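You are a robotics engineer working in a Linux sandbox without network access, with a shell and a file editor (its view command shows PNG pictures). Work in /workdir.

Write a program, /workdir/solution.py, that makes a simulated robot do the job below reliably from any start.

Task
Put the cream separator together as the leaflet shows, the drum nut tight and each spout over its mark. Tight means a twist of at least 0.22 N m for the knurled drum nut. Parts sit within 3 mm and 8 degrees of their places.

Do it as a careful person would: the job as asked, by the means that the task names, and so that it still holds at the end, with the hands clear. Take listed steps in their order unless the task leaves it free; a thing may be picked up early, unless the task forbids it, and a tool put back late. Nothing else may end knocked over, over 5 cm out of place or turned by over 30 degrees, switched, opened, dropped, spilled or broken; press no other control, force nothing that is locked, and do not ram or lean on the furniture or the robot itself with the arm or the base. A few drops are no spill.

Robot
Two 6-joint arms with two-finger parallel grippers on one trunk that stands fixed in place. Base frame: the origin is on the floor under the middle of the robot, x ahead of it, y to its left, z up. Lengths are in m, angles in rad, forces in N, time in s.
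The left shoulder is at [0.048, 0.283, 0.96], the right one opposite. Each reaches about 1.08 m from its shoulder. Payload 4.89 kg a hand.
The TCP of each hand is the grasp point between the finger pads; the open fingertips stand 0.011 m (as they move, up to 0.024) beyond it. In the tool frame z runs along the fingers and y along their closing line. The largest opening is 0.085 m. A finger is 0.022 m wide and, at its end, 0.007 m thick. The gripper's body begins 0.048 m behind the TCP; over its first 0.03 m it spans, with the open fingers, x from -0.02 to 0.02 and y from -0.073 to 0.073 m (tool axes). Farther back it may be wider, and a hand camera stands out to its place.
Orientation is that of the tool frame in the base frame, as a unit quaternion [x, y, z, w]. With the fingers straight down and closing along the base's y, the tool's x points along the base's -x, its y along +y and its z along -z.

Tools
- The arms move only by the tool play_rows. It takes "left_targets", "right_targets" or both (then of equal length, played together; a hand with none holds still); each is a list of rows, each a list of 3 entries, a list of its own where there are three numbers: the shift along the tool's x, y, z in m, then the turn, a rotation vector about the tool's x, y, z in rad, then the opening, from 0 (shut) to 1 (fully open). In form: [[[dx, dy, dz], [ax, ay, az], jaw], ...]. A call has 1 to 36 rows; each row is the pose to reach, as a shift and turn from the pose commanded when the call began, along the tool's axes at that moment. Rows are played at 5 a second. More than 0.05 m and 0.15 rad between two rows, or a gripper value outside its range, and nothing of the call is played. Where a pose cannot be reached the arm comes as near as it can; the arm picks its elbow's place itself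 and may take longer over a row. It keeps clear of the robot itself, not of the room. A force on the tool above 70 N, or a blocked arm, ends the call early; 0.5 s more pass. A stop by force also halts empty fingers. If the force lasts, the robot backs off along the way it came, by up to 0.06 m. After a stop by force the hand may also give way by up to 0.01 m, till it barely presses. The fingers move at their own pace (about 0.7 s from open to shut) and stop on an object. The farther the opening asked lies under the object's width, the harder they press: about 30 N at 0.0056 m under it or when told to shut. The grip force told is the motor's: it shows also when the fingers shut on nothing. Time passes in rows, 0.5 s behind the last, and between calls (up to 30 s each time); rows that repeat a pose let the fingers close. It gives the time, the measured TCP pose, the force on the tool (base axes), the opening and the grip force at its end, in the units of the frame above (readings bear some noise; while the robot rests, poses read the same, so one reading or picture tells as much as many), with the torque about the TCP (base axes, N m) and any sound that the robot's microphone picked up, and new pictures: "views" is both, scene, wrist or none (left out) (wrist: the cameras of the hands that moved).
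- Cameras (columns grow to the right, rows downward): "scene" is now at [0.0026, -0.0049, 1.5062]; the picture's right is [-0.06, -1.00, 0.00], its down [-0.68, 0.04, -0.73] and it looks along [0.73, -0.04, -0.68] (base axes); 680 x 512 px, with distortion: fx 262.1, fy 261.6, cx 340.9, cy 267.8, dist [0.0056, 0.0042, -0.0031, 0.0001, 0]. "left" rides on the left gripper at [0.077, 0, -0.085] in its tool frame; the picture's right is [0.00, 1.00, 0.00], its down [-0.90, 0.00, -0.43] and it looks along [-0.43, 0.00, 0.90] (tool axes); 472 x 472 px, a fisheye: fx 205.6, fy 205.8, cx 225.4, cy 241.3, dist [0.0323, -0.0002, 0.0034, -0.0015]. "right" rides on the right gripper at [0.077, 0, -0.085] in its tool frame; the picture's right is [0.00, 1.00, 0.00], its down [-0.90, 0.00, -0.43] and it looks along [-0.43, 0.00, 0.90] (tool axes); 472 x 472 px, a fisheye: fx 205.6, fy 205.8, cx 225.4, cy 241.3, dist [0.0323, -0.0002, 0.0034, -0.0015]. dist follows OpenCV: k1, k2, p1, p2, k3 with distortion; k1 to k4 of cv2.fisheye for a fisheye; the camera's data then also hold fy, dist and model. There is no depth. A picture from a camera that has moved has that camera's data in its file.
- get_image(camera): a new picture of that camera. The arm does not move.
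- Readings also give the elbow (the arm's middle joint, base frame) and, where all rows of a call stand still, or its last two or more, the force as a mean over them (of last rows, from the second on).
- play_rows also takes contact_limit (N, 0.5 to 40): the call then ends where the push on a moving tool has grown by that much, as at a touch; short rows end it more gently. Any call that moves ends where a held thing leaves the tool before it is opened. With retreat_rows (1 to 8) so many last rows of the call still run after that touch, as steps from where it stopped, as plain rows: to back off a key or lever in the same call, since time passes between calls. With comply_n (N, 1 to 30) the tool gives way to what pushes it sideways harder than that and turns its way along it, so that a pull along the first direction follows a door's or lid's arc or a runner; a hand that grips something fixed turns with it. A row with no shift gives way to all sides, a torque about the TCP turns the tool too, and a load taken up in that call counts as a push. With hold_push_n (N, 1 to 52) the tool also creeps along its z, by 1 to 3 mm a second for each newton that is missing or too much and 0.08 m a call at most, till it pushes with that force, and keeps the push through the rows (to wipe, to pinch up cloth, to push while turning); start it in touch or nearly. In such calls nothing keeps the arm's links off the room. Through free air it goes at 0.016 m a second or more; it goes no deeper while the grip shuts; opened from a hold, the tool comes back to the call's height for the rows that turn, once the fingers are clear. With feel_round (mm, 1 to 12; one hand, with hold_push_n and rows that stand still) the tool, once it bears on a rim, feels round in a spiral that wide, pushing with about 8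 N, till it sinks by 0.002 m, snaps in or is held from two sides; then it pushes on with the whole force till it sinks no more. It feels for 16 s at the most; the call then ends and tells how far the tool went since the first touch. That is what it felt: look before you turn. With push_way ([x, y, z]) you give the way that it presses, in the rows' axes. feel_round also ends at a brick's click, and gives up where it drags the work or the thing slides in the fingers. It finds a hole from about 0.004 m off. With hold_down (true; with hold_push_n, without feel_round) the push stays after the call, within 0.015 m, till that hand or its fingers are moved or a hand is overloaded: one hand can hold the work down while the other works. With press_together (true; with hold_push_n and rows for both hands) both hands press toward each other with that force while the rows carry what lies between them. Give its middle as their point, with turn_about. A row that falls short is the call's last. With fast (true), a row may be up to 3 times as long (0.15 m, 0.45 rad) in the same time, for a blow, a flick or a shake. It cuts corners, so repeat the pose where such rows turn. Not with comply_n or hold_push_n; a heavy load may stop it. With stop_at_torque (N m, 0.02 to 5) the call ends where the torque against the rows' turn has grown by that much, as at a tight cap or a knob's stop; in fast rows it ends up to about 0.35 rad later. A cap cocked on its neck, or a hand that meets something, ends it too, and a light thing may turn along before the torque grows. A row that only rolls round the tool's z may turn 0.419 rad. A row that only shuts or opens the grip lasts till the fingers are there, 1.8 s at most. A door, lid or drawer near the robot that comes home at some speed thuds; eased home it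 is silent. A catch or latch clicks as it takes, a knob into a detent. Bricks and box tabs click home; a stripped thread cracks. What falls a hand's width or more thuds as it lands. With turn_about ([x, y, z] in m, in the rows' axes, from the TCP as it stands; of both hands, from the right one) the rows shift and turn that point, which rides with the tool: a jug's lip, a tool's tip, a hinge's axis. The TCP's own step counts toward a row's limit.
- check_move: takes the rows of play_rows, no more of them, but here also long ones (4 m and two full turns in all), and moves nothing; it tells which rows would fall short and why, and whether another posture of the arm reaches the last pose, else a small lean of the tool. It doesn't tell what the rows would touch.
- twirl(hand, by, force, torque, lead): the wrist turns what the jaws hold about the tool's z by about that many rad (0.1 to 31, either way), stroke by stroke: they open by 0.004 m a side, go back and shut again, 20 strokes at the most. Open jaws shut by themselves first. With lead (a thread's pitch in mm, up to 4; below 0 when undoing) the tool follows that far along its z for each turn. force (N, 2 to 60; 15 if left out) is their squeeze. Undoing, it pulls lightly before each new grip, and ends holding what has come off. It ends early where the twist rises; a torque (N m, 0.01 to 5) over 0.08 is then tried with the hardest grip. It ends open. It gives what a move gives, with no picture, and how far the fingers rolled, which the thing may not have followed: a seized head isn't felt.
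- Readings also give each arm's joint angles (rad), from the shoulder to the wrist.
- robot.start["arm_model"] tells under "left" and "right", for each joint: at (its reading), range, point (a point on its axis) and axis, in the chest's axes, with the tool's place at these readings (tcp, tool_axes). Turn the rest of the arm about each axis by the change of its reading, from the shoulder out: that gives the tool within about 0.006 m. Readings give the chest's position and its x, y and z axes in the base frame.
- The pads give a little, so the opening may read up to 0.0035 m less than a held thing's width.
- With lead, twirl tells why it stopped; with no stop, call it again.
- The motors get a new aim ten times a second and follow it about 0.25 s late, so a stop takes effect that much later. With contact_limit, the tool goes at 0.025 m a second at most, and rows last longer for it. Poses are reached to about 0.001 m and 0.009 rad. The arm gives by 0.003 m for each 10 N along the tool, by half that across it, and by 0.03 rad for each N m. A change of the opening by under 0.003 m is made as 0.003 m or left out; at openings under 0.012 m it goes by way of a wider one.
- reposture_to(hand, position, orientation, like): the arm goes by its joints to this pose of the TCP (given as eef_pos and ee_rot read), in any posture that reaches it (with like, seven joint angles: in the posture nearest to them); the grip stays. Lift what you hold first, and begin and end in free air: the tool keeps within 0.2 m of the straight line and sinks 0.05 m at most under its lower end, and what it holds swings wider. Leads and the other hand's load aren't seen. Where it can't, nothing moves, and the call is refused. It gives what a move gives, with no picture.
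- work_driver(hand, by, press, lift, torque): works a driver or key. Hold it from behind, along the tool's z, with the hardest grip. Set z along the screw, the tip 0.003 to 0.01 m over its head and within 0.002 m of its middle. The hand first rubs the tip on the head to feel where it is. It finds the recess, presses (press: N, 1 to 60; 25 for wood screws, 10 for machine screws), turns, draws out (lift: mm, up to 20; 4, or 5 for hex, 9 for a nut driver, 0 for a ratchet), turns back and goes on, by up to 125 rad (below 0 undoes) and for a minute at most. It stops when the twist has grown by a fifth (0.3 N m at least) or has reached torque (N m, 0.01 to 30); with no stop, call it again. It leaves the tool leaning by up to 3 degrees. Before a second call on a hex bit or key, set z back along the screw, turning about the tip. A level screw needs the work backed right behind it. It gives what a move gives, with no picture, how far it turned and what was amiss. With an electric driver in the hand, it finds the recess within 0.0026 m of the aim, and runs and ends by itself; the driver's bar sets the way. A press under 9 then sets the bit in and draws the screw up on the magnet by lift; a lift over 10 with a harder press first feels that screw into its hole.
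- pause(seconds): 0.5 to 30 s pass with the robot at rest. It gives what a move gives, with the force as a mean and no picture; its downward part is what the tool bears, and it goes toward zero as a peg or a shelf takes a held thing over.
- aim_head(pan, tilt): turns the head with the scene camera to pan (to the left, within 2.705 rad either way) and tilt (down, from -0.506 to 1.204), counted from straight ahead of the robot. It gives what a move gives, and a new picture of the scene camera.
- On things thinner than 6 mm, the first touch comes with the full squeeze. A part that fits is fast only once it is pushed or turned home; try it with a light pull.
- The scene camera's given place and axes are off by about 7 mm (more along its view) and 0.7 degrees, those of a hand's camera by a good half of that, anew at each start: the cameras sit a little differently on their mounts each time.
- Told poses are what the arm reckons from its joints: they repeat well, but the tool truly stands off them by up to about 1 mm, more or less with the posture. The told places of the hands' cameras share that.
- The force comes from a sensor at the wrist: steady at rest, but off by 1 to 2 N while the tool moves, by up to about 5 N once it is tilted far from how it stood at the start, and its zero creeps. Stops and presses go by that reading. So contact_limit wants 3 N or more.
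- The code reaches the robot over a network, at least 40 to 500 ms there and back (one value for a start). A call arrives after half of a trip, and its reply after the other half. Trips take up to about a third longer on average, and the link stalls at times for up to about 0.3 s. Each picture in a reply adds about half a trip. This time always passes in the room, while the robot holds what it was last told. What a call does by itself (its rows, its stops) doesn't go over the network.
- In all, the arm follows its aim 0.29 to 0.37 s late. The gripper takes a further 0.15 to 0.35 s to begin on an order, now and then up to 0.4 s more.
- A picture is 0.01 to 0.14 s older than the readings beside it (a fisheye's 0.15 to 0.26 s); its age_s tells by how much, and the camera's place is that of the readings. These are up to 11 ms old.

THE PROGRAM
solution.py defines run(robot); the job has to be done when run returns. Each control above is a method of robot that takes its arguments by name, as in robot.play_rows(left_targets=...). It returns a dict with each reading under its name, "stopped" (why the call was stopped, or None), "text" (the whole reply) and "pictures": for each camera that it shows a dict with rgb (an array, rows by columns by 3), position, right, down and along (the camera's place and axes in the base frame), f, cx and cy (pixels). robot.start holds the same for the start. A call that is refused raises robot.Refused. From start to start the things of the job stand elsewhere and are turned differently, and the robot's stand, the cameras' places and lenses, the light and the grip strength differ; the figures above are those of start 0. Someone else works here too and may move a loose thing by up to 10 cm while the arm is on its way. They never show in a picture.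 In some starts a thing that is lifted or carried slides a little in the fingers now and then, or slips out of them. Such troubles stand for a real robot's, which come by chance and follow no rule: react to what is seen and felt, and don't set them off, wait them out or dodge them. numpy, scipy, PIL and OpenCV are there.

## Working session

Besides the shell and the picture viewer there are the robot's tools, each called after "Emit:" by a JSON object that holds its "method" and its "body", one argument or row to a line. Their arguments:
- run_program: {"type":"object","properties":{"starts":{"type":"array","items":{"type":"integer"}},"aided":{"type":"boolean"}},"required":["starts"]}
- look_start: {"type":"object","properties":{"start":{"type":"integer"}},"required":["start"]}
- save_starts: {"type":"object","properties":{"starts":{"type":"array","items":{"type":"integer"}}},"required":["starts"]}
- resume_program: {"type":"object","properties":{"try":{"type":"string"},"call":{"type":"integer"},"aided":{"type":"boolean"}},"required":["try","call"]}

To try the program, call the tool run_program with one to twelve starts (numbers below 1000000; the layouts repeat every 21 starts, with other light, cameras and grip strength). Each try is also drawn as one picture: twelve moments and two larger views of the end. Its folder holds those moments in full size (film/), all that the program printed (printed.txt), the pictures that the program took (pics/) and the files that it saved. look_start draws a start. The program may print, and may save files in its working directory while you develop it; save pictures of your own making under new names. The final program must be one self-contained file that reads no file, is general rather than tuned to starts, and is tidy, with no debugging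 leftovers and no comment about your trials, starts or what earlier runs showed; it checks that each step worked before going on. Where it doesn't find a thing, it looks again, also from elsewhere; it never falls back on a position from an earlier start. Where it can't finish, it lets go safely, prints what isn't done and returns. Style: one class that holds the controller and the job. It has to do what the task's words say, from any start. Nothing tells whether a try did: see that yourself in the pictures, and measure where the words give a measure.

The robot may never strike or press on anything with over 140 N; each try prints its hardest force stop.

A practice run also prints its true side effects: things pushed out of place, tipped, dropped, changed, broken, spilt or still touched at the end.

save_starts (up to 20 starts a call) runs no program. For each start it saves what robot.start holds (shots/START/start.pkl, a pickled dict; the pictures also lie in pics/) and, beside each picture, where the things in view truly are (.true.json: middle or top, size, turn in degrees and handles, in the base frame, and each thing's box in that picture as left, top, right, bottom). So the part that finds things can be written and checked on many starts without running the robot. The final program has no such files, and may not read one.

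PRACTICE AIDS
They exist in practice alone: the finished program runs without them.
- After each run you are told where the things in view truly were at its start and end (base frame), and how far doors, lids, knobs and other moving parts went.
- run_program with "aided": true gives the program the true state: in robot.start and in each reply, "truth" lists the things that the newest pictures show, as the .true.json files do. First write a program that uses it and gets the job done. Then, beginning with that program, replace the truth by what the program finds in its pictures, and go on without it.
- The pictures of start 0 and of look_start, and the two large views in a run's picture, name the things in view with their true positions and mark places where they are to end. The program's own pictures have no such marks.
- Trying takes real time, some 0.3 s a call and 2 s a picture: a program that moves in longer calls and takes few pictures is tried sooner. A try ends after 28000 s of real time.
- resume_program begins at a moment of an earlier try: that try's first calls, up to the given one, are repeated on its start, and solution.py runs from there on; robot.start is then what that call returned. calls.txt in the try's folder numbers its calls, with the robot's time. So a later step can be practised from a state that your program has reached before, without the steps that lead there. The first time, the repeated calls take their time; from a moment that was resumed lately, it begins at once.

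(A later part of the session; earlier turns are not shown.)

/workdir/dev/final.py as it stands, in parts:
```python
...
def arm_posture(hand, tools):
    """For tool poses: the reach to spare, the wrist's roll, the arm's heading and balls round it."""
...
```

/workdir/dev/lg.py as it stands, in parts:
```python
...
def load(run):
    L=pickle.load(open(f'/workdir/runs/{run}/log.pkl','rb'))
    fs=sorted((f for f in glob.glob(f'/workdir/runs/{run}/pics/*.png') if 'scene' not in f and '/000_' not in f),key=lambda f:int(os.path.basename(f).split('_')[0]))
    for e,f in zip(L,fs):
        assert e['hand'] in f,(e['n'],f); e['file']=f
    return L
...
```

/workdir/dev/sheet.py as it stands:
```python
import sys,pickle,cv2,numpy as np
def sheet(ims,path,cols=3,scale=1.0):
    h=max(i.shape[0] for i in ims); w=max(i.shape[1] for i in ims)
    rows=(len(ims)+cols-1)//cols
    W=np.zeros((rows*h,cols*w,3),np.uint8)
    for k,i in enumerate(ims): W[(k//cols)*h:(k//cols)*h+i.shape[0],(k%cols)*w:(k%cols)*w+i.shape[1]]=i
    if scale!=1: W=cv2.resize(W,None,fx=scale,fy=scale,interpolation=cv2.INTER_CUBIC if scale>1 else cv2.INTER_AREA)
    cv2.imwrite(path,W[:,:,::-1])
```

```bash
cd /workdir; sed -n 331,642p src/e_class.py
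```

```text
                    continue
                tools = tools[usable]
                taking = taking_merit(hand, tools, grip, things)
                values = np.minimum(taking, putting) + 0.3 * (taking + putting)
                if detour:
                    values = taking - 4 * detour
                    values -= abs(np.subtract(*grip.tilts[0])) if len(grip.tilts) else 9
                values -= 0.8 * np.arccos(np.minimum(-tools[:, 2, 2], 1)) + 3 * np.abs(tools[:, 2, 1])
                values -= grip.handicap + 2 * max(0, -SIDE[hand] * pose[1, 3])
                for failed in self.failed_grips:
                    values -= np.exp(-((tools - failed)[:, :3, :3] ** 2).sum((1, 2)) / 0.2)
                best = np.where(taking > 0, values, -np.inf).argmax()
                if taking[best] > 0:
                    choices.append(altered(
                        grip, hand=hand, detour=detour, value=values[best],
                        tool=np.linalg.inv(pose) @ tools[best], yaw=grip.yaw + grip.spins[usable[best]]))
        return sorted(choices, key=lambda choice: -choice.value)

    def stopover(self, name, grip, held, near):
        """Where to put down a part that is held so, that it can then be taken with a better grip.

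        Returns the pose to let go of it in and the pose in which it comes to rest, or None.
        """
        model, things = self.models[name], self.obstacles(name)
        seating = self.seating_merits(name, things)
        spots = table_spots(0.03)
        spots = spots[inset(self.table, spots) > max(model.radius, model.height) + 0.02]
        room = things.query(spots + 0.01 * UP)[0] - max(model.radius, model.height / 2)
        slack = {hand: arm_posture(hand, shifted(tool_pose(0.06 * UP), spots)).slack for hand in HANDS}
        taking = np.max([np.minimum(slack[hand], 0.03 * max(seating[hand])) for hand in HANDS], 0)
        cost = np.hypot(*(spots - near)[:, :2].T) + 6 * np.maximum(0.06 - room, 0)
        cost += 20 * np.maximum(0.03 - np.minimum(slack[grip.hand], taking), 0)
        spots = spots[np.argsort(cost)[:240]] - TABLE * UP
        for group, tilts in product(np.split(spots, (20, 80)), grip.tilts[:3]):
            poses, rests = (shifted(turned(pose, all_round(15), (0, 0, 0)), group[:, None]).reshape(-1, 4, 4)
                            for pose in tilted(model, grip.yaw, tilts))
            gaps = things.query(transform(rests, some(model.cloud, 100)), distance_upper_bound=0.04)[0]
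            merits = putting_merit(grip.hand, poses @ np.linalg.inv(held), grip, things, 0.03)
            merits = np.minimum(merits, (gaps.min(1) - 0.015) / 0.02)
            usable = np.flatnonzero(merits > max(0.05, 0.6 * merits.max()))
            for index in some(usable, min(len(usable), 40)):
                choices = self.choices(name, rests[index], seating, things, grip.detour or 1)
                if choices and (choices[0].detour or choices[0].value > 0.3):
                    return poses[index], rests[index]
        return None

    def plan(self, name):
        """The best grip to take a part with: to seat it, or else to put it down more handily."""
        things, pose = self.obstacles(name), self.poses[name]
        for grip in self.choices(name, pose, self.seating_merits(name, things), things)[:12]:
            if not grip.detour or self.stopover(name, grip, np.linalg.inv(grip.tool), pose[:3, 3]):
                return grip
        raise StepFailed(f"there is no way to take hold of the {name}")

    # Handling

    def sight(self, view, name):
        """Measures a loose part anew in a close picture; returns how far it is from where it was."""
        model, before = self.models[name], self.poses[name]
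        pose = refine([view], model, best_pose([view], model, poses_round(before, 0.004, MM))[0])
        if evidence(view, model, pose) < 0.12 or edge_evidence(view, model, pose)[0] < 0.4:
            self.refuted.append(before)
            raise StepFailed(f"the {name} is not where it was")
        self.poses[name] = pose
        return np.linalg.norm(pose[:3, 3] - before[:3, 3])

    def approach(self, name):
        """Brings the open fingers over a loose part, following what is moved. Returns the grip."""
        for _ in range(4):
            grip, known = self.plan(name), dict(self.poses)
            self.take_turn(grip.hand)
            self.opening = grip.opening
            view = self.look_from(backed(known[name] @ grip.tool, grip.approach))
            self.follow_parts([view])
            self.sight(view, name)
            if all(np.allclose(pose[:3, 3], self.poses[other][:3, 3], atol=0.006)
                   for other, pose in known.items()):
                return grip
        raise StepFailed(f"the {name} does not stay in its place")

    def grasp(self, name):
        """Shuts the fingers on a loose part and measures how it sits between them."""
        grip, model = self.approach(name), self.models[name]
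        self.settle(backed(self.poses[name] @ grip.tool, grip.approach - 0.015))
        if self.sight(self.look(), name) > 0.003:
            raise StepFailed(f"the {name} has moved")
        self.failed_grips.append(self.poses[name] @ grip.tool)
        if self.move(self.poses[name] @ grip.tool, 0.005, contact_limit=6):
            raise StepFailed(f"the fingers met something on their way to the {name}")
        self.set_opening(0)
        if not -0.004 < self.width() - grip.width < 0.004 or self.width() < 0.0005:
            raise StepFailed(f"the {name} is not between the fingers")
        self.failed_grips.pop()
        view, pose = self.look(), self.poses.pop(name)
        if pose[2, 3] == TABLE and tilt_of(pose) == 0:
            pose = refine([view], model, pose)
        else:
            pose, _ = fit_pose(view, model, view.tool @ np.linalg.inv(grip.tool), view.tool @ PADS,
                               SLIDE_SPREAD)
        model = as_seen(view, model, pose)
        self.load = SimpleNamespace(name=name, grip=grip, pose=np.linalg.inv(view.tool) @ pose,
                                    model=model, score=edge_evidence(view, model, pose)[0])

    def lift(self):
        """Raises the load till it is clear of what it lay on or in."""
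        points = transform(self.aim @ self.load.pose, self.models[self.load.name].cloud)
        sunk = -height_over(relief_of(self.obstacles().data), points).min()
        guard = {"contact_limit": 20} if sunk > 0.005 else {}
        if self.move(shifted(self.aim, max(sunk + 0.012, 0.025) * UP), 0.01, **guard):
            raise StepFailed(f"the {self.load.name} is caught")
        self.measure_load()

    def lower(self, target, drop):
        """Brings the load down onto a pose till it touches; returns how far above that it ends."""
        load = self.load
        for _ in range(3):
            held = load.pose
            self.settle(shifted(target, drop * UP) @ np.linalg.inv(held))
            self.measure_load()
            if load.pose is held:
                break
        goal = target @ np.linalg.inv(load.pose)
        if load.name == "drum nut":
            load.weight = self.weight()
        self.move(shifted(goal, -0.005 * UP), 0.0025, contact_limit=6)
        return self.tool()[2, 3] - goal[2, 3]

    def release(self):
        """Lets go of the load where it is and draws the hand back."""
        load, self.load = self.load, None
        self.poses[load.name] = self.tool() @ load.pose
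        self.set_opening(load.grip.opening)
        self.move(backed(self.aim, load.grip.approach), 0.012)

    def set_down(self):
        """Puts the load down on a free spot of the table, as nearly upright as its grip allows."""
        load = self.load
        poses = self.stopover(load.name, load.grip, load.pose, self.aim[:3, 3])
        if poses is None:
            raise StepFailed(f"there is no room to set the {load.name} down")
        target, rest = poses
        self.travel(shifted(target, 0.025 * UP) @ np.linalg.inv(load.pose))
        self.lower(target, 0.015)
        self.release()
        self.poses[load.name] = levelled(self.models[load.name], rest)
        if tilt_of(target) > 0.01:
            self.find_again(load.name, rest[:3, 3])

    def seat(self):
        """Brings the load to its seat and lets go of it there."""
        load = self.load
        name, drop, seats = load.name, self.drop(load.name), self.seats(load.name, self.hand)
        tools = seats @ np.linalg.inv(load.pose)
        seat = seats[putting_merit(self.hand, tools, load.grip, self.obstacles(), drop).argmax()]
        self.travel(shifted(seat, drop * UP) @ np.linalg.inv(load.pose))
        self.measure_load()
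        for offset in SEAT_TRIES:
            short = self.lower(shifted(seat, np.array(offset) * MM), drop - 0.006)
            if name == "drum bottom" and 0.0025 < short < 0.018:
                short = self.turn_onto_spindle(seat)
            if self.start_thread(short) if name == "drum nut" else short < 0.0045:
                return self.finish_step(seat)
            self.move(shifted(self.aim, max(drop - short - 0.012, 0.004) * UP), 0.008)
            self.measure_load()
        raise StepFailed(f"the {name} does not go down to its seat")

    def finish_step(self, seat):
        """Lets go of the load on its seat, the nut after tightening it, and sees that it sits there."""
        name = self.load.name
        if name == "drum nut":
            self.tighten(seat)
        self.release()
        view, model = self.look(), self.models[name]
        fits = [fit_freely([view], model, shifted(seat, height * UP)) for height in (0, 0.005, 0.01)]
        scores = edge_evidence(view, model, np.array(fits))[0] + (0.04, 0, 0)
        if scores.max() < 0.45 or not self.in_place(name, fits[scores.argmax()]):
            raise StepFailed(f"the {name} does not seem to sit in its place")
        self.note_seated(name, seat)

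    def note_seated(self, name, seat):
        self.poses[name], self.refuted, self.failed_grips = seat, [], []
        self.seated.append(name)

    def turn_onto_spindle(self, seat):
        """Turns the drum bottom under a light push till its socket drops over the hexagon."""
        start, things, yaws = self.aim, self.obstacles(), np.arange(1, 31) * 0.04
        way = max((turned(start, sign * yaws, seat[:3, 3]) for sign in (1, -1)),
                  key=lambda tools: merit(self.hand, tools, self.load.grip.opening, things).min())
        self.play(way, hold_push_n=6, stop_at_torque=0.12, push_way=(-start[2, :3]).tolist())
        self.move(shifted(self.aim, -0.02 * UP), 0.0025, contact_limit=8)
        return (self.tool() @ self.load.pose)[2, 3] - seat[2, 3]

    def weight(self):
        """The downward force on the tool at rest."""
        self.reading = self.robot.pause(seconds=0.6)
        return -self.reading[self.hand + "_contact_force"][2]

    def start_thread(self, short):
        """Turns the nut on the stud's end; returns whether it then holds against a light pull."""
        if short > (NUT_START - STEPS["drum nut"] + 4.5) * MM:
            return False
        start = self.aim
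        self.play([start @ pose_of(yaw=0.1 * row) for row in range(1, 21)], hold_push_n=6,
                  stop_at_torque=0.15)
        turned_in = self.aim
        self.move(shifted(turned_in, 0.007 * UP), 0.003)
        if self.weight() > self.load.weight + PULL:
            self.move(turned_in, 0.002)
            return True
        self.move(shifted(start, 0.007 * UP))
        return False

    def twirl(self, **options):
        self.reading = self.robot.twirl(hand=self.hand, force=20, **options)
        self.aim, self.opening = self.tool(), min(self.width(), FULL_OPENING)
        return self.reading["stopped"]

    def tighten(self, seat):
        """Screws the nut down till the twist is reached."""
        load, self.load = self.load, None
        for _ in range(4):
            stopped = self.twirl(by=20, torque=NUT_TWIST, lead=NUT_PITCH)
            if stopped:
                break
        if "rose to the torque" not in (stopped or ""):
            raise StepFailed("the drum nut has not come tight")
        if (self.aim @ load.pose)[2, 3] - seat[2, 3] > 0.005:
            self.twirl(by=-15, lead=-NUT_PITCH)
            raise StepFailed("the drum nut sticks on its thread")
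        self.load = load

    def recover(self):
        """After a failed step: sets down what is held, or frees the fingers."""
        if self.load:
            self.lift()
            self.set_down()
        else:
            self.set_opening(min(self.width() + SPARE_OPENING, FULL_OPENING))
            self.move(backed(self.aim, 0.05), 0.01)

    # The job

    def in_place(self, name, pose, slack=0.004):
        """Whether a part at this pose is over its seat and no higher above that than slack."""
        offset = (pose - self.seats(name, self.hand)[0])[:3, 3]
        turn = wrap(yaw_of(pose) - self.marks.get(name, yaw_of(pose)))
        return np.hypot(*offset[:2]) < 0.003 and offset[2] < slack and max(tilt_of(pose), abs(turn)) < 0.09

    def attempt(self, name):
        """Takes a part and seats it, or puts it down more handily, unless it is there already."""
        pose, seat = self.poses[name], self.seats(name, self.hand)[0]
        if name == "drum nut" and self.in_place(name, pose, (NUT_START - STEPS[name] + 1) * MM):
            self.poses[name] = at_height(seat, pose[2, 3])
            self.grasp(name)
            self.finish_step(seat)
        elif self.in_place(name, pose):
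            self.note_seated(name, seat)
        else:
            self.grasp(name)
            self.lift()
            if self.load.grip.detour:
                self.set_down()
            else:
                self.seat()

    def install(self, name):
        """Does one step of the leaflet, beginning it anew whenever something goes wrong."""
        near, failed = None, False
        for _ in range(ATTEMPTS):
            try:
                if failed:
                    self.recover()
                failed = False
                if name not in self.poses:
                    self.find_again(name, near)
                self.attempt(name)
            except StepFailed as failure:
                print(f"Trying again: {failure}.")
                near, failed = self.poses.pop(name, self.tool())[:3, 3], True
            if name in self.seated:
                return
        raise StepFailed(f"the {name} could not be seated")

    def assemble(self):
        self.overview()
        views = []
        for hand in HANDS:
            self.take_turn(hand)
            self.calibrate()
            views += self.survey(hand)
        self.find_parts(views, [name for name in OUTLINES if name != "housing"])
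        for name in STEPS:
            if name not in self.poses:
                with suppress(StepFailed):
                    self.find_again(name)
        for name in STEPS:
            self.install(name)

    def run(self):
        try:
            self.assemble()
        except (StepFailed, self.robot.Refused) as failure:
            print(f"Stopped: {failure}.")
            print("Not in place:", ", ".join(name for name in STEPS if name not in self.seated))
            with suppress(StepFailed, self.robot.Refused):
                self.recover()
        with suppress(StepFailed):
            self.park()


def run(robot):
    SeparatorAssembler(robot).run()
```

```bash
cd /workdir; cat dev/debug.py; cat dev/lg.py; cat dev/t1.py; ls runs | tail -30
```

```text
# ---- development wrapper ----
import pickle, time, traceback
np.set_printoptions(precision=1, suppress=True, linewidth=220)
TRACE = open('trace.txt', 'w')


def true_pose(t):
    """Only for upright things."""
    c = np.array(t['centre'][:2])
    if 'spout' in t['name']:
        a = np.radians(t['yaw']); c = c + 0.036 * np.array([-np.sin(a), np.cos(a)])
    return pose_of([*c, t['foot_top_z'][0]], np.radians(t['yaw'] - 90))


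class Spy:
    def __init__(s, robot):
        s._r = robot; s.start = robot.start; s.Refused = robot.Refused; s.n = 0; s.truth = {}; s.last = None; s.t = 0
    def __getattr__(s, k):
        f = getattr(s._r, k)
        def call(**kw):
            rep = f(**kw); s.n += 1; s.last = rep; s.t = rep.get('time', s.t)
            if rep.get('pictures'):
                s.truth = {t['name'].replace('knurled ', ''): t for t in rep.get('truth') or []}
            lines = [l[:200] for l in rep['text'].split('\n') if not l.startswith(('left', 'right', 'chest', 'head', 'time', 'stops so')) and 'as much as was asked' not in l]
            if lines and k not in ('get_image', 'aim_head') and (rep.get('stopped') or k == 'twirl' or 'sound' in rep['text'].lower() or 'heard' in rep['text'].lower() or 'short' in rep['text']):
                print(f'   #{s.n} {k} ', lines, file=TRACE, flush=True)
            return rep
        return call


class Debug(SeparatorAssembler):
    def __init__(s, robot):
        super().__init__(Spy(robot)); s.log = []; s.view = None
    def say(s, *a):
        print(f'#{s.robot.n} t={s.robot.t:.0f}', *a, file=TRACE, flush=True)
    def look(s):
        v = s.view = super().look(); hand = s.hand
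        s.log.append(dict(n=s.robot.n, hand=hand, pic={k: x for k, x in s.robot.last['pictures'][hand].items() if k != 'rgb'}, tool=v.tool, mount=s.mount[hand], width=s.width(),
                          table=s.table_colour[hand], truth=s.robot.last.get('truth'), poses=dict(s.poses), load=dict(name=s.load.name, pose=s.load.pose, score=s.load.score, width=s.load.grip.width) if s.load else None, housing=dict(s.housing),
                          seated=list(s.seated), why='<'.join(f.name for f in traceback.extract_stack()[-2:-7:-1])))
        return v
    def tr(s, name):
        t = s.robot.truth.get(name)
        if not t: return ''
        return f"true {(true_pose(t)[:3, 3] - s.poses['housing'][:3, 3]) * 1000} tilt {t['tilt']} yaw {t['yaw'] - 90}"
    def rel(s, pose):
        return f"{(pose[:3, 3] - s.poses['housing'][:3, 3]) * 1000} tilt {np.degrees(tilt_of(pose)):.1f} yaw {np.degrees(yaw_of(pose)):.0f}"
    def overview(s):
        super().overview(); sp = table_spots(); sp = sp[inset(s.table, sp) > 0]; s.say('table', sp.min(0)[:2] * 1000, sp.max(0)[:2] * 1000, 'leaflet', s.leaflet.min(0)[:2] * 1000, s.leaflet.max(0)[:2] * 1000)
    def calibrate(s):
        super().calibrate(); hand = s.hand
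        s.say('cal', hand, change_between(CAMERA_MOUNT, s.mount[hand]) * 1000, s.housing[hand][:3, 3] * 1000, {k: float(round(np.degrees(v), 1)) for k, v in s.marks.items()})
    def find_parts(s, views, names):
        t = time.time(); super().find_parts(views, names)
        s.say('found', f'{time.time() - t:.1f}s', 'missing', [n for n in names if n not in s.poses])
    def find_again(s, name, near=None):
        s.say('FIND AGAIN', name, near); super().find_again(name, near)
        s.say('FOUND', name, s.rel(s.poses[name]), s.tr(name))
    def finish_step(s, seat):
        name = s.load.name
        try:
            super().finish_step(seat)
        finally:
            v, m, p = s.view, s.models[name], seat; f = fit_freely([v], m, p)
            s.say('  check', name, f'edge {edge_evidence(v, m, p)[0]:.2f} share {edge_evidence(v, m, p)[1]:.2f} fit {edge_evidence(v, m, f)[0]:.2f}', change_between(p, f) * 1000, s.tr(name))
    def weight(s):
        w = super().weight(); s.say('  weight', w, s.rel(s.tool())); return w
    def note_seated(s, name, seat):
        super().note_seated(name, seat); s.say('SEATED', name, s.tr(name))
    def find_near(s, name, place):
        t = time.time(); pose, score = super().find_near(name, place)
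        s.say('  locate', name, f'{score:.2f}', s.rel(pose), s.tr(name), f'{time.time() - t:.1f}s'); return pose, score
    def twirl(s, **k):
        r = super().twirl(**k); s.say('  twirl', k, r, s.rel(s.tool()), 'T', np.array(s.reading[s.hand + '_wrist_torque']) * 1000); return r
    def sight(s, view, name):
        try:
            return super().sight(view, name)
        finally:
            m, p = s.models[name], s.poses[name]
            s.say('  sight', name, f'ev {evidence(view, m, p):.2f} edge {edge_evidence(view, m, p)[0]:.2f}', s.rel(p), s.tr(name))
    def measure_load(s):
        before = s.load.pose; super().measure_load(); v, m = s.view, s.load.model
        s.log[-1]['after'] = s.load.pose
        s.say('  load', s.load.name, f'{s.load.score:.2f} {edge_evidence(v, m, v.tool @ before)[0]:.2f} {edge_evidence(v, m, v.tool @ s.load.pose)[0]:.2f}',
              'kept' if before is s.load.pose else f'SLID {change_between(before, s.load.pose) * 1000}', 'at', s.rel(s.tool() @ s.load.pose), s.tr(s.load.name))
    def plan(s, name):
        t = time.time(); p = super().plan(name)
        s.say('PLAN', name, p.hand, f'value {p.value:.2f} detour {p.detour} w {p.width * 1000:.0f} lean {180 - np.degrees(tilt_of(p.tool)):.0f} world {180 - np.degrees(tilt_of(s.poses[name] @ p.tool)):.0f}', 'radial' * p.radial, 'handicap' * (p.handicap > 0), s.rel(s.poses[name]), f'{time.time() - t:.1f}s')
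        return p
    def move(s, goal, *a, **k):
        r = super().move(goal, *a, **k)
        if 'contact_limit' in k:
            s.say('  guarded', bool(r), 'off goal', (s.tool()[:3, 3] - goal[:3, 3]) * 1000, 'F', np.array(s.reading[s.hand + '_contact_force']))
        return r
    def play(s, tools, **k):
        if k.get('contact_limit') == 8 and traceback.extract_stack()[-2].name == 'travel': s.say('TIGHT PATH')
        return super().play(tools, **k)
    def set_opening(s, o):
        super().set_opening(o)
        s.say('  jaw', f'{o * 1000:.0f} -> {s.width() * 1000:.1f}', 'grip', s.reading[s.hand + '_grasp_force'], 'F', np.array(s.reading[s.hand + '_contact_force']))
    def recover(s):
        s.say('RECOVER', s.why); super().recover()
    def set_down(s):
        name = s.load.name; super().set_down(); s.say('SET DOWN', name, s.rel(s.poses[name]))


def run(robot):
    job = Debug(robot); t = time.time()
    def init(self, text):
        Exception.__init__(self, text); job.why = text; job.say('FAILED', text)
    StepFailed.__init__ = init
    try:
        job.run()
    except Exception:
        print(traceback.format_exc()[-500:]); job.say(traceback.format_exc())
    finally:
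        print('seated', len(job.seated), 'calls', job.robot.n, 'time', job.robot.t, 'real', round(time.time() - t))
        pickle.dump(job.log, open('log.pkl', 'wb'))
import sys,pickle,time,os,glob,json; sys.path.insert(0,'/workdir/dev')
exec(''.join(open(f'/workdir/src/{f}.py').read() for f in ('a_head','b_colours','b_job','c_funcs','d_kin')))
from sheet import sheet
np.set_printoptions(precision=2,suppress=True,linewidth=200)
class Lazy(dict):
    def __missing__(s,k): s[k]=build_model(k); return s[k]
M=Lazy()
def load(run):
    L=pickle.load(open(f'/workdir/runs/{run}/log.pkl','rb'))
    fs=sorted((f for f in glob.glob(f'/workdir/runs/{run}/pics/*.png') if 'scene' not in f and '/000_' not in f),key=lambda f:int(os.path.basename(f).split('_')[0]))
    for e,f in zip(L,fs):
        assert e['hand'] in f,(e['n'],f); e['file']=f
    return L
def at(L,n): return min(L,key=lambda e:abs(e['n']-n))
def V(e): return make_view({**e['pic'],'rgb':cv2.imread(e['file'])[:,:,::-1]},e['tool'],e['mount'],e['width'],e['table'])
def tt(e,name):
    for t in e['truth'] or []:
        if t['name'].endswith(name): return t
def tp(e,name):
    t=tt(e,name)
    if t:
        c=np.array(t['centre'][:2])
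        if 'spout' in name:
            a=np.radians(t['yaw']); c=c+0.036*np.array([-np.sin(a),np.cos(a)])
        return pose_of([*c,t['foot_top_z'][0]],np.radians(t['yaw']-90))
def crop(view,items,centre,half=70,k=3,label='',dots=True):
    c=np.round(project(view,np.array(centre)[None])[0][0]).astype(int)
    A=np.array([[k,0,-(c[0]-half)*k+(k-1)/2],[0,k,-(c[1]-half)*k+(k-1)/2]],float)
    im=cv2.warpAffine(np.clip(view.rgb,0,255).astype(np.uint8),A,(int(2*half*k),int(2*half*k)),flags=cv2.INTER_CUBIC)
    for j,(m,pose) in enumerate(items):
        px,d,own,seen=visible_edges(view,m,pose)
        for q in px[seen]@A[:,:2].T+A[:,2]: cv2.circle(im,(int(q[0]*16),int(q[1]*16)),18,[(255,0,255),(0,255,0),(255,255,0)][j%3],-1,cv2.LINE_AA,4)
    cv2.putText(im,label,(4,14),0,0.5,(255,255,255),1,cv2.LINE_AA)
    return im
exec(open('dev/lg.py').read())
st=pickle.load(open('shots/0/start.pkl','rb'))
for h in HANDS:
    a=st['arm_model'][h]; print(h,{k:v for k,v in a.items() if k!='joints'})
    for j in a['joints']: print('  ',j)
L=load('014_start11')
for e in L:
    if 466<e['n']<500:
        p=arm_posture(e['hand'],e['tool']); al=e['tool'][:3,2]; ac=np.array([-np.sin(p.heading),np.cos(p.heading),0])
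        print(e['n'],e['tool'][:3,3],al,'slack %.3f roll %.2f sing %.2f'%(p.slack,p.roll,al@ac),e['why'][:30])
008_start17
008_start2
009_start1
010_start0
010_start2
010_start4
010_start6
011_start1
011_start4
011_start6
012_start0
012_start13
012_start2
012_start4
012_start6
012_start9
013_start0
013_start13
013_start3
013_start4
013_start6
013_start9
014_start1
014_start10
014_start11
014_start12
014_start14
014_start5
014_start7
014_start8
```

```bash
cd /workdir; export OMP_NUM_THREADS=1; timeout 300 python dev/t1.py; grep -n "^#4[5-9][0-9] \|^#50[0-9] \|   #4[5-9][0-9] \|   #50[0-9] " runs/014_start11/trace.txt | cut -c1-260 | head -60; ls runs/014_start11 | head; sed -n 465,500p runs/014_start11/calls.txt | cut -c1-200
```

```text
left {'at': [0.08884, 0.30892, 0.0, 1.43082, 1.73887, 1.56783, 0.08901], 'range': [[-2.96706, 2.96706], [-1.65806, 1.95477], [0.0, 0.0], [0.03491, 2.86234], [-1.15192, 4.76475], [-2.96706, 2.96706], [-3.05433, 3.05433]], 'point': [[0.06, 0.42, 0.0], [0.0478, 0.2825, 0.0], [0.0478, 0.2825, 0.0], [0.1881, 0.4016, 0.4049], [0.573, 0.3673, 0.339], [0.5617, 0.2408, 0.339], [0.6612, 0.2316, 0.2389]], 'axis': [[0.0, 0.0, -1.0], [0.0888, 0.9961, 0.0], [0.0, 0.0, 0.0], [0.0888, 0.9961, 0.0], [-0.0888, -0.9961, 0.0], [0.9961, -0.0888, -0.0009], [0.0012, 0.0028, 1.0]], 'slides': [False, False, False, False, False, False, False], 'tcp': [0.661, 0.2312, 0.0968], 'tool_axes': [[-1.0, 0.0, 0.0012], [-0.0001, 1.0, -0.0028], [-0.0012, -0.0028, -1.0]]}
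213:#461 t=1194   locate float chamber 0.44 [  51.4 -257.1   40.6] tilt 179.8 yaw 173 true [  50.7 -257.     0. ] tilt 180 yaw -263.0 25.5s
214:#461 t=1194 FOUND float chamber [  51.4 -257.1   40.6] tilt 179.8 yaw 173 true [  50.7 -257.     0. ] tilt 180 yaw -263.0
215:#461 t=1194 PLAN float chamber right value -5.07 detour 1 w 4 lean 136 world 44 radial handicap [  51.4 -257.1   40.6] tilt 179.8 yaw 173 3.0s
216:#464 t=1211   sight float chamber ev 0.41 edge 0.62 [  51.9 -256.6   40.6] tilt 179.8 yaw 173 true [  50.7 -257.     0. ] tilt 180 yaw -263.0
217:#468 t=1216   sight float chamber ev 0.43 edge 0.62 [  52.  -256.8   40.6] tilt 179.8 yaw 173 true [  50.7 -257.     0. ] tilt 180 yaw -263.0
218:#469 t=1221   guarded False off goal [-0.  -0.3 -0.7] F [-2.   0.4 -0.8]
219:#470 t=1223   jaw 0 -> 7.5 grip 36.1 F [-1.8  0.7 -0.3]
220:#473 t=1225   load float chamber 0.77 0.75 0.75 kept at [  51.5 -256.7   65.1] tilt 179.8 yaw 173 true [  49.7 -256.    25. ] tilt 180 yaw -263.0
221:#479 t=1242   load float chamber 0.77 0.57 0.57 kept at [ -66.1 -239.4   86.8] tilt 58.2 yaw -167 true [ -59.3 -255.    13. ] tilt 58 yaw -267.0
222:#480 t=1244   guarded False off goal [-35.8 -33.5  38.8] F [-2.   2.2 -0.6]
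223:#481 t=1246   jaw 18 -> 18.0 grip 0.0 F [-1.5  2.5  0.4]
224:#482 t=1247 FIND AGAIN float chamber [ 0.8 -0.2  0.7]
225:   #483 play_rows  ['the right forearm leant on something, up to 174 N', 'hardest press of base, trunk or arm so far: 114 N', 'stopped in row 4 (right hand): the force on the tool passed its limit at 310 N (the readings are from after the stop); the comman
226:#483 t=1249 FAILED the right hand was stopped on its way
227:#483 t=1249 RECOVER the right hand was stopped on its way
228:   #484 play_rows  ['the right forearm leant on something, up to 493 N', 'hardest press of base, trunk or arm so far: 422 N', 'stopped in row 2 (right hand): the force on the tool passed its limit at 347 N (the readings are from after the stop); the comman
229:#484 t=1254   jaw 67 -> 58.5 grip 0.1 F [ 59.2  -7.3 -49.6]
230:   #485 play_rows  ['the right forearm leant on something, up to 234 N', 'hardest press of base, trunk or arm so far: 422 N', 'stopped in row 1 (right hand): the arm was blocked; the commanded pose is now the measured one']
231:#485 t=1257 FIND AGAIN float chamber [ 0.8 -0.   0.9]
232:   #486 play_rows  ['the right forearm leant on something, up to 350 N', 'hardest press of base, trunk or arm so far: 422 N', 'stopped in row 2 (right hand): the arm was blocked; the commanded pose is now the measured one']
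233:#486 t=1262 FAILED the right hand was stopped on its way
234:#486 t=1262 RECOVER the right hand was stopped on its way
235:   #487 play_rows  ['the right forearm leant on something, up to 84 N', 'hardest press of base, trunk or arm so far: 422 N', 'stopped in row 2 (right hand): the arm was blocked (forearm on something outside); the commanded pose is now the measured one']
236:#487 t=1262   jaw 85 -> 84.3 grip 0.1 F [  6.2   0.  -11.6]
237:   #488 play_rows  ['the right forearm leant on something, up to 45 N', 'hardest press of base, trunk or arm so far: 422 N']
238:#488 t=1264 FIND AGAIN float chamber [ 0.8 -0.   0.9]
239:   #489 play_rows  ['the right forearm leant on something, up to 13 N', 'hardest press of base, trunk or arm so far: 422 N']
240:   #490 play_rows  ['the right forearm leant on something, up to 13 N', 'hardest press of base, trunk or arm so far: 422 N']
241:#490 t=1274 FAILED the right hand was stopped on its way
242:#490 t=1274 RECOVER the right hand was stopped on its way
243:#491 t=1276   jaw 85 -> 84.7 grip 0.2 F [-1.7  0.7  3.4]
244:#492 t=1278 FIND AGAIN float chamber [ 0.8 -0.   0.9]
245:#505 t=1349   locate float chamber 0.03 [103.8 -45.   63.6] tilt 98.6 yaw -9 true [ 181.7 -311.     0. ] tilt 180 yaw -145.0 62.8s
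calls.txt
film
film.png
log.pkl
pics
printed.txt
solution.py
trace.txt
465 1213.0 s play_rows
466 1214.2 s play_rows
467 1215.5 s play_rows
468 1215.8 s get_image
469 1220.8 s play_rows
470 1222.9 s play_rows
471 1223.1 s get_image
472 1225.3 s play_rows
473 1225.5 s get_image
474 1236.5 s play_rows
475 1238.4 s play_rows
476 1239.5 s play_rows
477 1240.5 s play_rows
478 1241.6 s play_rows
479 1241.9 s get_image
480 1243.8 s play_rows
481 1245.7 s play_rows
482 1247.0 s play_rows
483 1248.9 s play_rows
484 1253.9 s play_rows
485 1256.6 s play_rows
486 1261.5 s play_rows
487 1262.5 s play_rows
488 1263.6 s play_rows
489 1265.9 s play_rows
490 1274.4 s play_rows
491 1275.9 s play_rows
492 1278.4 s play_rows
493 1320.8 s play_rows
494 1330.3 s play_rows
495 1331.3 s play_rows
496 1331.6 s get_image
497 1336.2 s play_rows
498 1337.3 s play_rows
499 1337.5 s get_image
500 1342.4 s play_rowsTraceback (most recent call last):
  File "/workdir/dev/t1.py", line 5, in <module>
    for j in a['joints']: print('  ',j)
             ~^^^^^^^^^^
KeyError: 'joints'
```

```bash
cd /workdir; export OMP_NUM_THREADS=1; cat > dev/t1.py <<'E'
exec(open('dev/lg.py').read())
st=pickle.load(open('shots/0/start.pkl','rb'))
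print(st['arm_model']['right'])
L=load('014_start11')
for e in L:
    if 466<e['n']<500:
        p=arm_posture(e['hand'],e['tool']); al=e['tool'][:3,2]; ac=np.array([-np.sin(p.heading),np.cos(p.heading),0])
        print(e['n'],e['tool'][:3,3],al,'slack %.3f roll %.2f sing %.2f'%(p.slack,p.roll,al@ac),e['why'][:30])
E
timeout 300 python dev/t1.py; grep -n "#47[4-9] \|#48[0-3] " runs/014_start11/trace.txt | cut -c1-700
```

```text
{'at': [0.18291, 0.02723, 0.0, 1.72491, 1.75161, 1.56992, 0.18274], 'range': [[-2.96706, 2.96706], [-1.65806, 1.95477], [0.0, 0.0], [0.03491, 2.86234], [-1.15192, 4.76475], [-2.96706, 2.96706], [-3.05433, 3.05433]], 'point': [[0.06, -0.42, 0.0], [0.0349, -0.2843, 0.0], [0.0349, -0.2843, 0.0], [0.0701, -0.411, 0.4248], [0.4493, -0.3409, 0.3541], [0.4262, -0.216, 0.3541], [0.5244, -0.1978, 0.254]], 'axis': [[0.0, 0.0, 1.0], [-0.1819, 0.9833, 0.0], [0.0, 0.0, 0.0], [-0.1819, 0.9833, 0.0], [0.1819, -0.9833, 0.0], [-0.9833, -0.1819, 0.0007], [-0.0008, 0.0007, -1.0]], 'slides': [False, False, False, False, False, False, False], 'tcp': [0.5243, -0.1977, 0.112], 'tool_axes': [[-1.0, -0.0002, 0.0008], [-0.0002, 1.0, 0.0007], [-0.0008, 0.0007, -1.0]]}
468 [ 0.77 -0.27  0.84] [ 0.41  0.56 -0.72] slack 0.315 roll 0.99 sing 0.63 grasp<attempt<install<assemble
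471 [ 0.8  -0.23  0.79] [ 0.42  0.56 -0.71] slack 0.283 roll 0.91 sing 0.61 grasp<attempt<install<assemble
473 [ 0.8  -0.23  0.82] [ 0.42  0.56 -0.72] slack 0.284 roll 0.90 sing 0.61 measure_load<measure_load<lift
479 [ 0.67 -0.25  0.83] [ 0.49 -0.85 -0.21] slack 0.290 roll 2.01 sing -0.97 measure_load<measure_load<lowe
496 [0.81 0.03 0.99] [ 0.01 -0.   -1.  ] slack 0.011 roll -2.33 sing -0.01 look_from<look_round<find_near
499 [0.77 0.01 0.99] [ 0.01 -0.   -1.  ] slack 0.046 roll -0.83 sing -0.00 look_from<look_round<find_near
221:#479 t=1242   load float chamber 0.77 0.57 0.57 kept at [ -66.1 -239.4   86.8] tilt 58.2 yaw -167 true [ -59.3 -255.    13. ] tilt 58 yaw -267.0
222:#480 t=1244   guarded False off goal [-35.8 -33.5  38.8] F [-2.   2.2 -0.6]
223:#481 t=1246   jaw 18 -> 18.0 grip 0.0 F [-1.5  2.5  0.4]
224:#482 t=1247 FIND AGAIN float chamber [ 0.8 -0.2  0.7]
225:   #483 play_rows  ['the right forearm leant on something, up to 174 N', 'hardest press of base, trunk or arm so far: 114 N', 'stopped in row 4 (right hand): the force on the tool passed its limit at 310 N (the readings are from after the stop); the commanded pose is now the measured one']
226:#483 t=1249 FAILED the right hand was stopped on its way
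227:#483 t=1249 RECOVER the right hand was stopped on its way
```

```bash
cd /workdir; cat dev/sum.py; python dev/sum.py 014 1 | cut -c1-220 | head -70
```

```text
import sys,re,glob
for d in sorted(glob.glob(f'/workdir/runs/{sys.argv[1]}_start*'),key=lambda s:int(s.split('start')[-1])):
    if len(sys.argv)>2 and d.split('start')[-1] not in sys.argv[2:]: continue
    out=[]; cur=None; seated=0
    def num(s): return ','.join(str(round(float(x))) for x in s.split())
    for l in open(d+'/trace.txt'):
        m=re.match(r'#(\d+) t=\d+ +(.*)',l)
        if not m:
            if 'Error' in l: out.append('  '+l.strip()[:150])
            continue
        n,t=m.groups()
        if t.startswith('DROP'):
            m=re.match(r'DROP (\w+ \w+) (\S+) \[(.*?)\]',t); x=[float(v) for v in m[3].split()]
            cur=f'  #{n} {m[1]} r{(x[0]**2+x[1]**2)**.5:.0f} z{x[2]:.0f}:'
        elif t.startswith('FAILED') and 'was dropped' not in t:
            cur=(cur or f'  #{n}')+' !'+re.sub(r'the (drum|disc|parting|milk|cream|float|supply|tank) \w+ ?','',t[7:])[:24].strip()
        elif t.startswith('locate') and cur is not None:
            m=re.match(r'locate \w+ \w+ (\S+) \[(.*?)\] tilt (\S+) yaw \S+ (?:true \[(.*?)\] tilt (\S+))?',t)
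            same=m[4] and abs(float(m[3])-float(m[5]))<4 and float(m[5])<3 and max(abs(float(a)-float(b)) for a,b in zip(m[2].split(),m[4].split()))<4
            cur+=f' <{m[1][1:]} {num(m[2])}/{float(m[3]):.0f}'+(' ok' if same else f' T{num(m[4])}/{m[5]}' if m[4] else ' T?')+'>'
        elif t.startswith('PLAN') and cur is not None:
            m=re.match(r'PLAN \w+ \w+ (\w)\w+ value (\S+) detour (\d) w (\d+) lean (\d+) world (\d+)',t); cur+=f' {m[1]}{m[3]}w{m[4]}l{m[5]}^{m[6]}'
        elif t.startswith('SET DOWN') and cur is not None: cur+=' put'
        elif t.startswith('TIGHT') and cur is not None: cur+=' tight'
        elif t.startswith('SEATED'):
            seated+=1
            if cur: out.append(cur[:420]+' OK')
            cur=None
    if cur: out.append(cur[:520]+' LOST')
    easy=[o for o in out if re.fullmatch(r'  #\d+ [\w ]+ r\d+ z\d+: <\S+ \S+ ok>( [lr]0\S+)? OK',o)]
    print(d.split('/')[-1],'seated',seated,'easy',len(easy)); print('\n'.join(o for o in out if o not in easy))
014_start1 seated 11 easy 2
  #54 drum bottom r20 z139: <.35 -13,33,109/17 T-9,21,90/18> <.24 221,30,34/55 T-9,21,90/18> <.17 220,44,41/56 T-9,21,90/18> l0w20l16^1 OK
  #147 disc stack r107 z193: <.44 -53,115,2/1 T-54,117,-1/6> l0w28l0^0 OK
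  #196 parting cone r89 z186: <.67 -34,124,3/6 T-34,126,-1/5> l0w33l0^0 OK
  #257 drum hood r50 z180: <.12 -124,-131,25/8 T155,170,0/180> <.04 -75,-646,40/112 T155,170,0/180> <.65 155,171,60/180 T155,170,0/180> l2w3l176^4 <.38 100,200,46/116 T95,173,-34/116> put l1w42l112^4 <.45 100,153,1/0 ok>
  #409 drum nut r1 z166: <.15 -144,-137,40/127 T-37,208,0/0> <.58 -37,209,1/1 ok> l0w36l0^0 OK
  #567 float chamber r20 z183: <.04 128,-14,128/141 T82,-312,0/180> <.54 83,-312,40/180 T82,-312,0/180> r1w4l136^44 !is not between the finge <.47 82,-311,40/180 T?> r1w4l136^44 <.48 -202,-228,41/180 T-204,-229,0/180> pu
  #934 tank tap r383 z287: <.40 -181,-359,6/85 T-158,-321,-12/84> r0w26l64^21 !does not seem to sit in <.39 0,-2,191/2 ok> OK
```

```bash
cd /workdir; cat dev/ed.py; cat dev/drops.py; cat dev/plan_all.py
```

```text
import re
def sub(path, old, new, count=1):
    path='/workdir/src/'+path+'.py'; s=open(path).read(); assert old in s, (path, old); open(path,'w').write(s.replace(old,new,count))
def fn(path, name, new=''):
    """Replace (or remove) a module-level function."""
    path='/workdir/src/'+path+'.py'; s=open(path).read().rstrip('\n'); m=re.search(r'\n\n\ndef '+name+r'\(.*?(?=\n\n\n[A-Za-z#]|\Z)', s, re.S); assert m, name
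    open(path,'w').write(s[:m.start()]+('\n\n\n'+new.strip('\n') if new else '')+s[m.end():]+'\n')
def method(name, new=''):
    path='/workdir/src/e_class.py'; s=open(path).read(); m=re.search(r'\n\n    def '+name+r'\(.*?(?=\n\n    def |\n\n    # [A-Z]|\n\n\ndef )', s, re.S); assert m, name
    open(path,'w').write(s[:m.start()]+('\n\n'+new.strip('\n') if new else '')+s[m.end():])
def add(path, new):
    open('/workdir/src/'+path+'.py','a').write('\n\n'+new.strip('\n')+'\n')


DROP_P, DROP_LOW, DROP_PARTS = 0.6, 0.35, list(STEPS)
plain_play = Debug.play


def dropping_play(s, tools, **k):
    if not hasattr(s, 'dice'):
        s.dice = np.random.default_rng(int(abs(s.robot.start['pictures']['scene']['rgb'].astype(int).sum())) + SEED); s.dropped = []
    names = [f.name for f in traceback.extract_stack()[-4:-1]]
    if s.load and names[-1] == 'travel' and names[-2] == 'seat' and s.load.name in DROP_PARTS and s.load.name not in s.dropped:
        s.dropped.append(s.load.name)
        if s.dice.random() < DROP_P:
            tools = list(tools); n = max(1, int(len(tools) * s.dice.uniform(DROP_LOW, 1.0))); load, s.load = s.load, None
            first = max(0, n - 4)
            if first: plain_play(s, tools[:first])
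            part = (tools + [tools[-1]] * 4)[first:n + 3]
            rows = [[c[:3].tolist(), c[3:].tolist(), 0 if first + i < n - 2 else min(1, (load.grip.width + 0.012) / FULL_OPENING)] for i, c in enumerate(change_between(s.aim, t) for t in part)]
            s.reading = s.robot.play_rows(**{s.hand + '_targets': rows}); s.aim = s.tool() if s.reading['stopped'] else part[-1]
            s.say('DROP', load.name, f'{n}/{len(tools)}', s.rel(tools[n - 1] @ load.pose))
            s.reading = s.robot.pause(seconds=0.5)
            raise StepFailed(f'the {load.name} was dropped')
    return plain_play(s, tools, **k)


Debug.play = dropping_play
SEED = 0
exec(open('dev/lg.py').read()); exec(open('src/e_class.py').read())
from truth import truth, axis_xy
class Fake: pass
r=Fake(); r.start=pickle.load(open('shots/0/start.pkl','rb'))
t=time.time(); J=SeparatorAssembler(r); print('init',round(time.time()-t,1))
def lean(g): return np.degrees(np.arctan2(-(pose_of(yaw=-g.yaw)@g.tool)[0,2]*-1,-g.tool[2,2]))
def setup(i):
    st=pickle.load(open(f'shots/{i}/start.pkl','rb')); v=make_view(st['pictures']['scene'])
    D={n.replace('knurled ',''):t for n,t in truth(i).items()}
    J.table=find_table(v); J.poses={}
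    h,_=search([v],M['housing'],J.free_spots('housing')); H=pose_of([*(np.round(h[:2,3]/0.05)*0.05),TABLE])
    sp=table_spots(); sp=sp[inset(J.table,sp)>0]; J.box=np.r_[sp.min(0)[:2],sp.max(0)[:2]]
    J.table=ConvexHull(np.array([(x,y) for x in (0.56,1.2) for y in (-0.72,0.72)])+[0,H[1,3]]).equations
    J.poses={'housing':H}; J.housing={'left':H,'right':H}; J.marks={'milk spout':np.radians(130),'cream spout':np.radians(230)}; J.seated=[]
    J.leaflet=np.mgrid[0:1,-0.33:0.17:0.01,0:0.31:0.01].reshape(3,-1).T+H[:3,3]+[0.25,0,0]
    for n,t in D.items():
        if t['tilt']==0: J.poses[n]=pose_of([*axis_xy(t),TABLE],np.radians(t['yaw']-90))
        else: J.poses[n]=shifted(laid_down(M[n],pose_of(yaw=0.7,pitch=M[n].rests[1][0])),[*t['centre'][:2],0])
    return H
def chain(n):
    line=''
    for k in range(5):
        try: c=J.plan(n)
        except StepFailed as e: return line+' !!'
        w=(J.poses[n]@c.tool)
        line+=f" {c.hand[0]}{lean(c):.0f}w{c.width*1000:.0f}^{180-np.degrees(tilt_of(w)):.0f}/{c.value:.1f}"
        if not c.detour: return line
        a,b=J.stopover(n,c,np.linalg.inv(c.tool),J.poses[n][:3,3]); J.poses[n]=levelled(M[n],b); line+=f'>{np.degrees(tilt_of(a)):.0f},{np.degrees(tilt_of(b)):.0f}^{180-np.degrees(tilt_of(a@c.tool)):.0f}>'
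    return line+' !!'
if __name__=='__main__':
  rng=np.random.default_rng(int(os.environ.get('SEED',0)))
  for i in map(int,sys.argv[1:]):
    H=setup(i); t=time.time(); line=f'{i} H{H[:2,3]} {J.box}'
    for n in STEPS:
        if os.environ.get('FALL'):
            home=J.poses[n]
            for tilt,lim in M[n].rests[1:]:
                if tilt<3.1 and lim-tilt<0.2: continue
                tree=J.obstacles(n)
                for _ in range(200):
                    a=rng.random(); p=shifted(laid_down(M[n],pose_of(yaw=rng.uniform(0,6.3),pitch=tilt)@pose_of(yaw=rng.uniform(0,6.3)*('spout' in n))),[*(a*home[:2,3]+(1-a)*H[:2,3]+rng.normal(size=2)*0.06),0])
                    if tree.query(transform(p,M[n].cloud))[0].min()>0.004 and J.has_room(n,p[:3,3]): break
                J.poses[n]=levelled(M[n],p); t1=time.time(); print(i,n,round(np.degrees(tilt)),p[:2,3],chain(n),round(time.time()-t1),flush=True)
        elif n in J.poses: line+=f" {n.split()[0][:2]+n.split()[-1][:3]}:"+chain(n).strip()
        J.poses[n]=J.seats(n,'left')[0]; J.seated.append(n)
    print(line,round(time.time()-t),flush=True)
```

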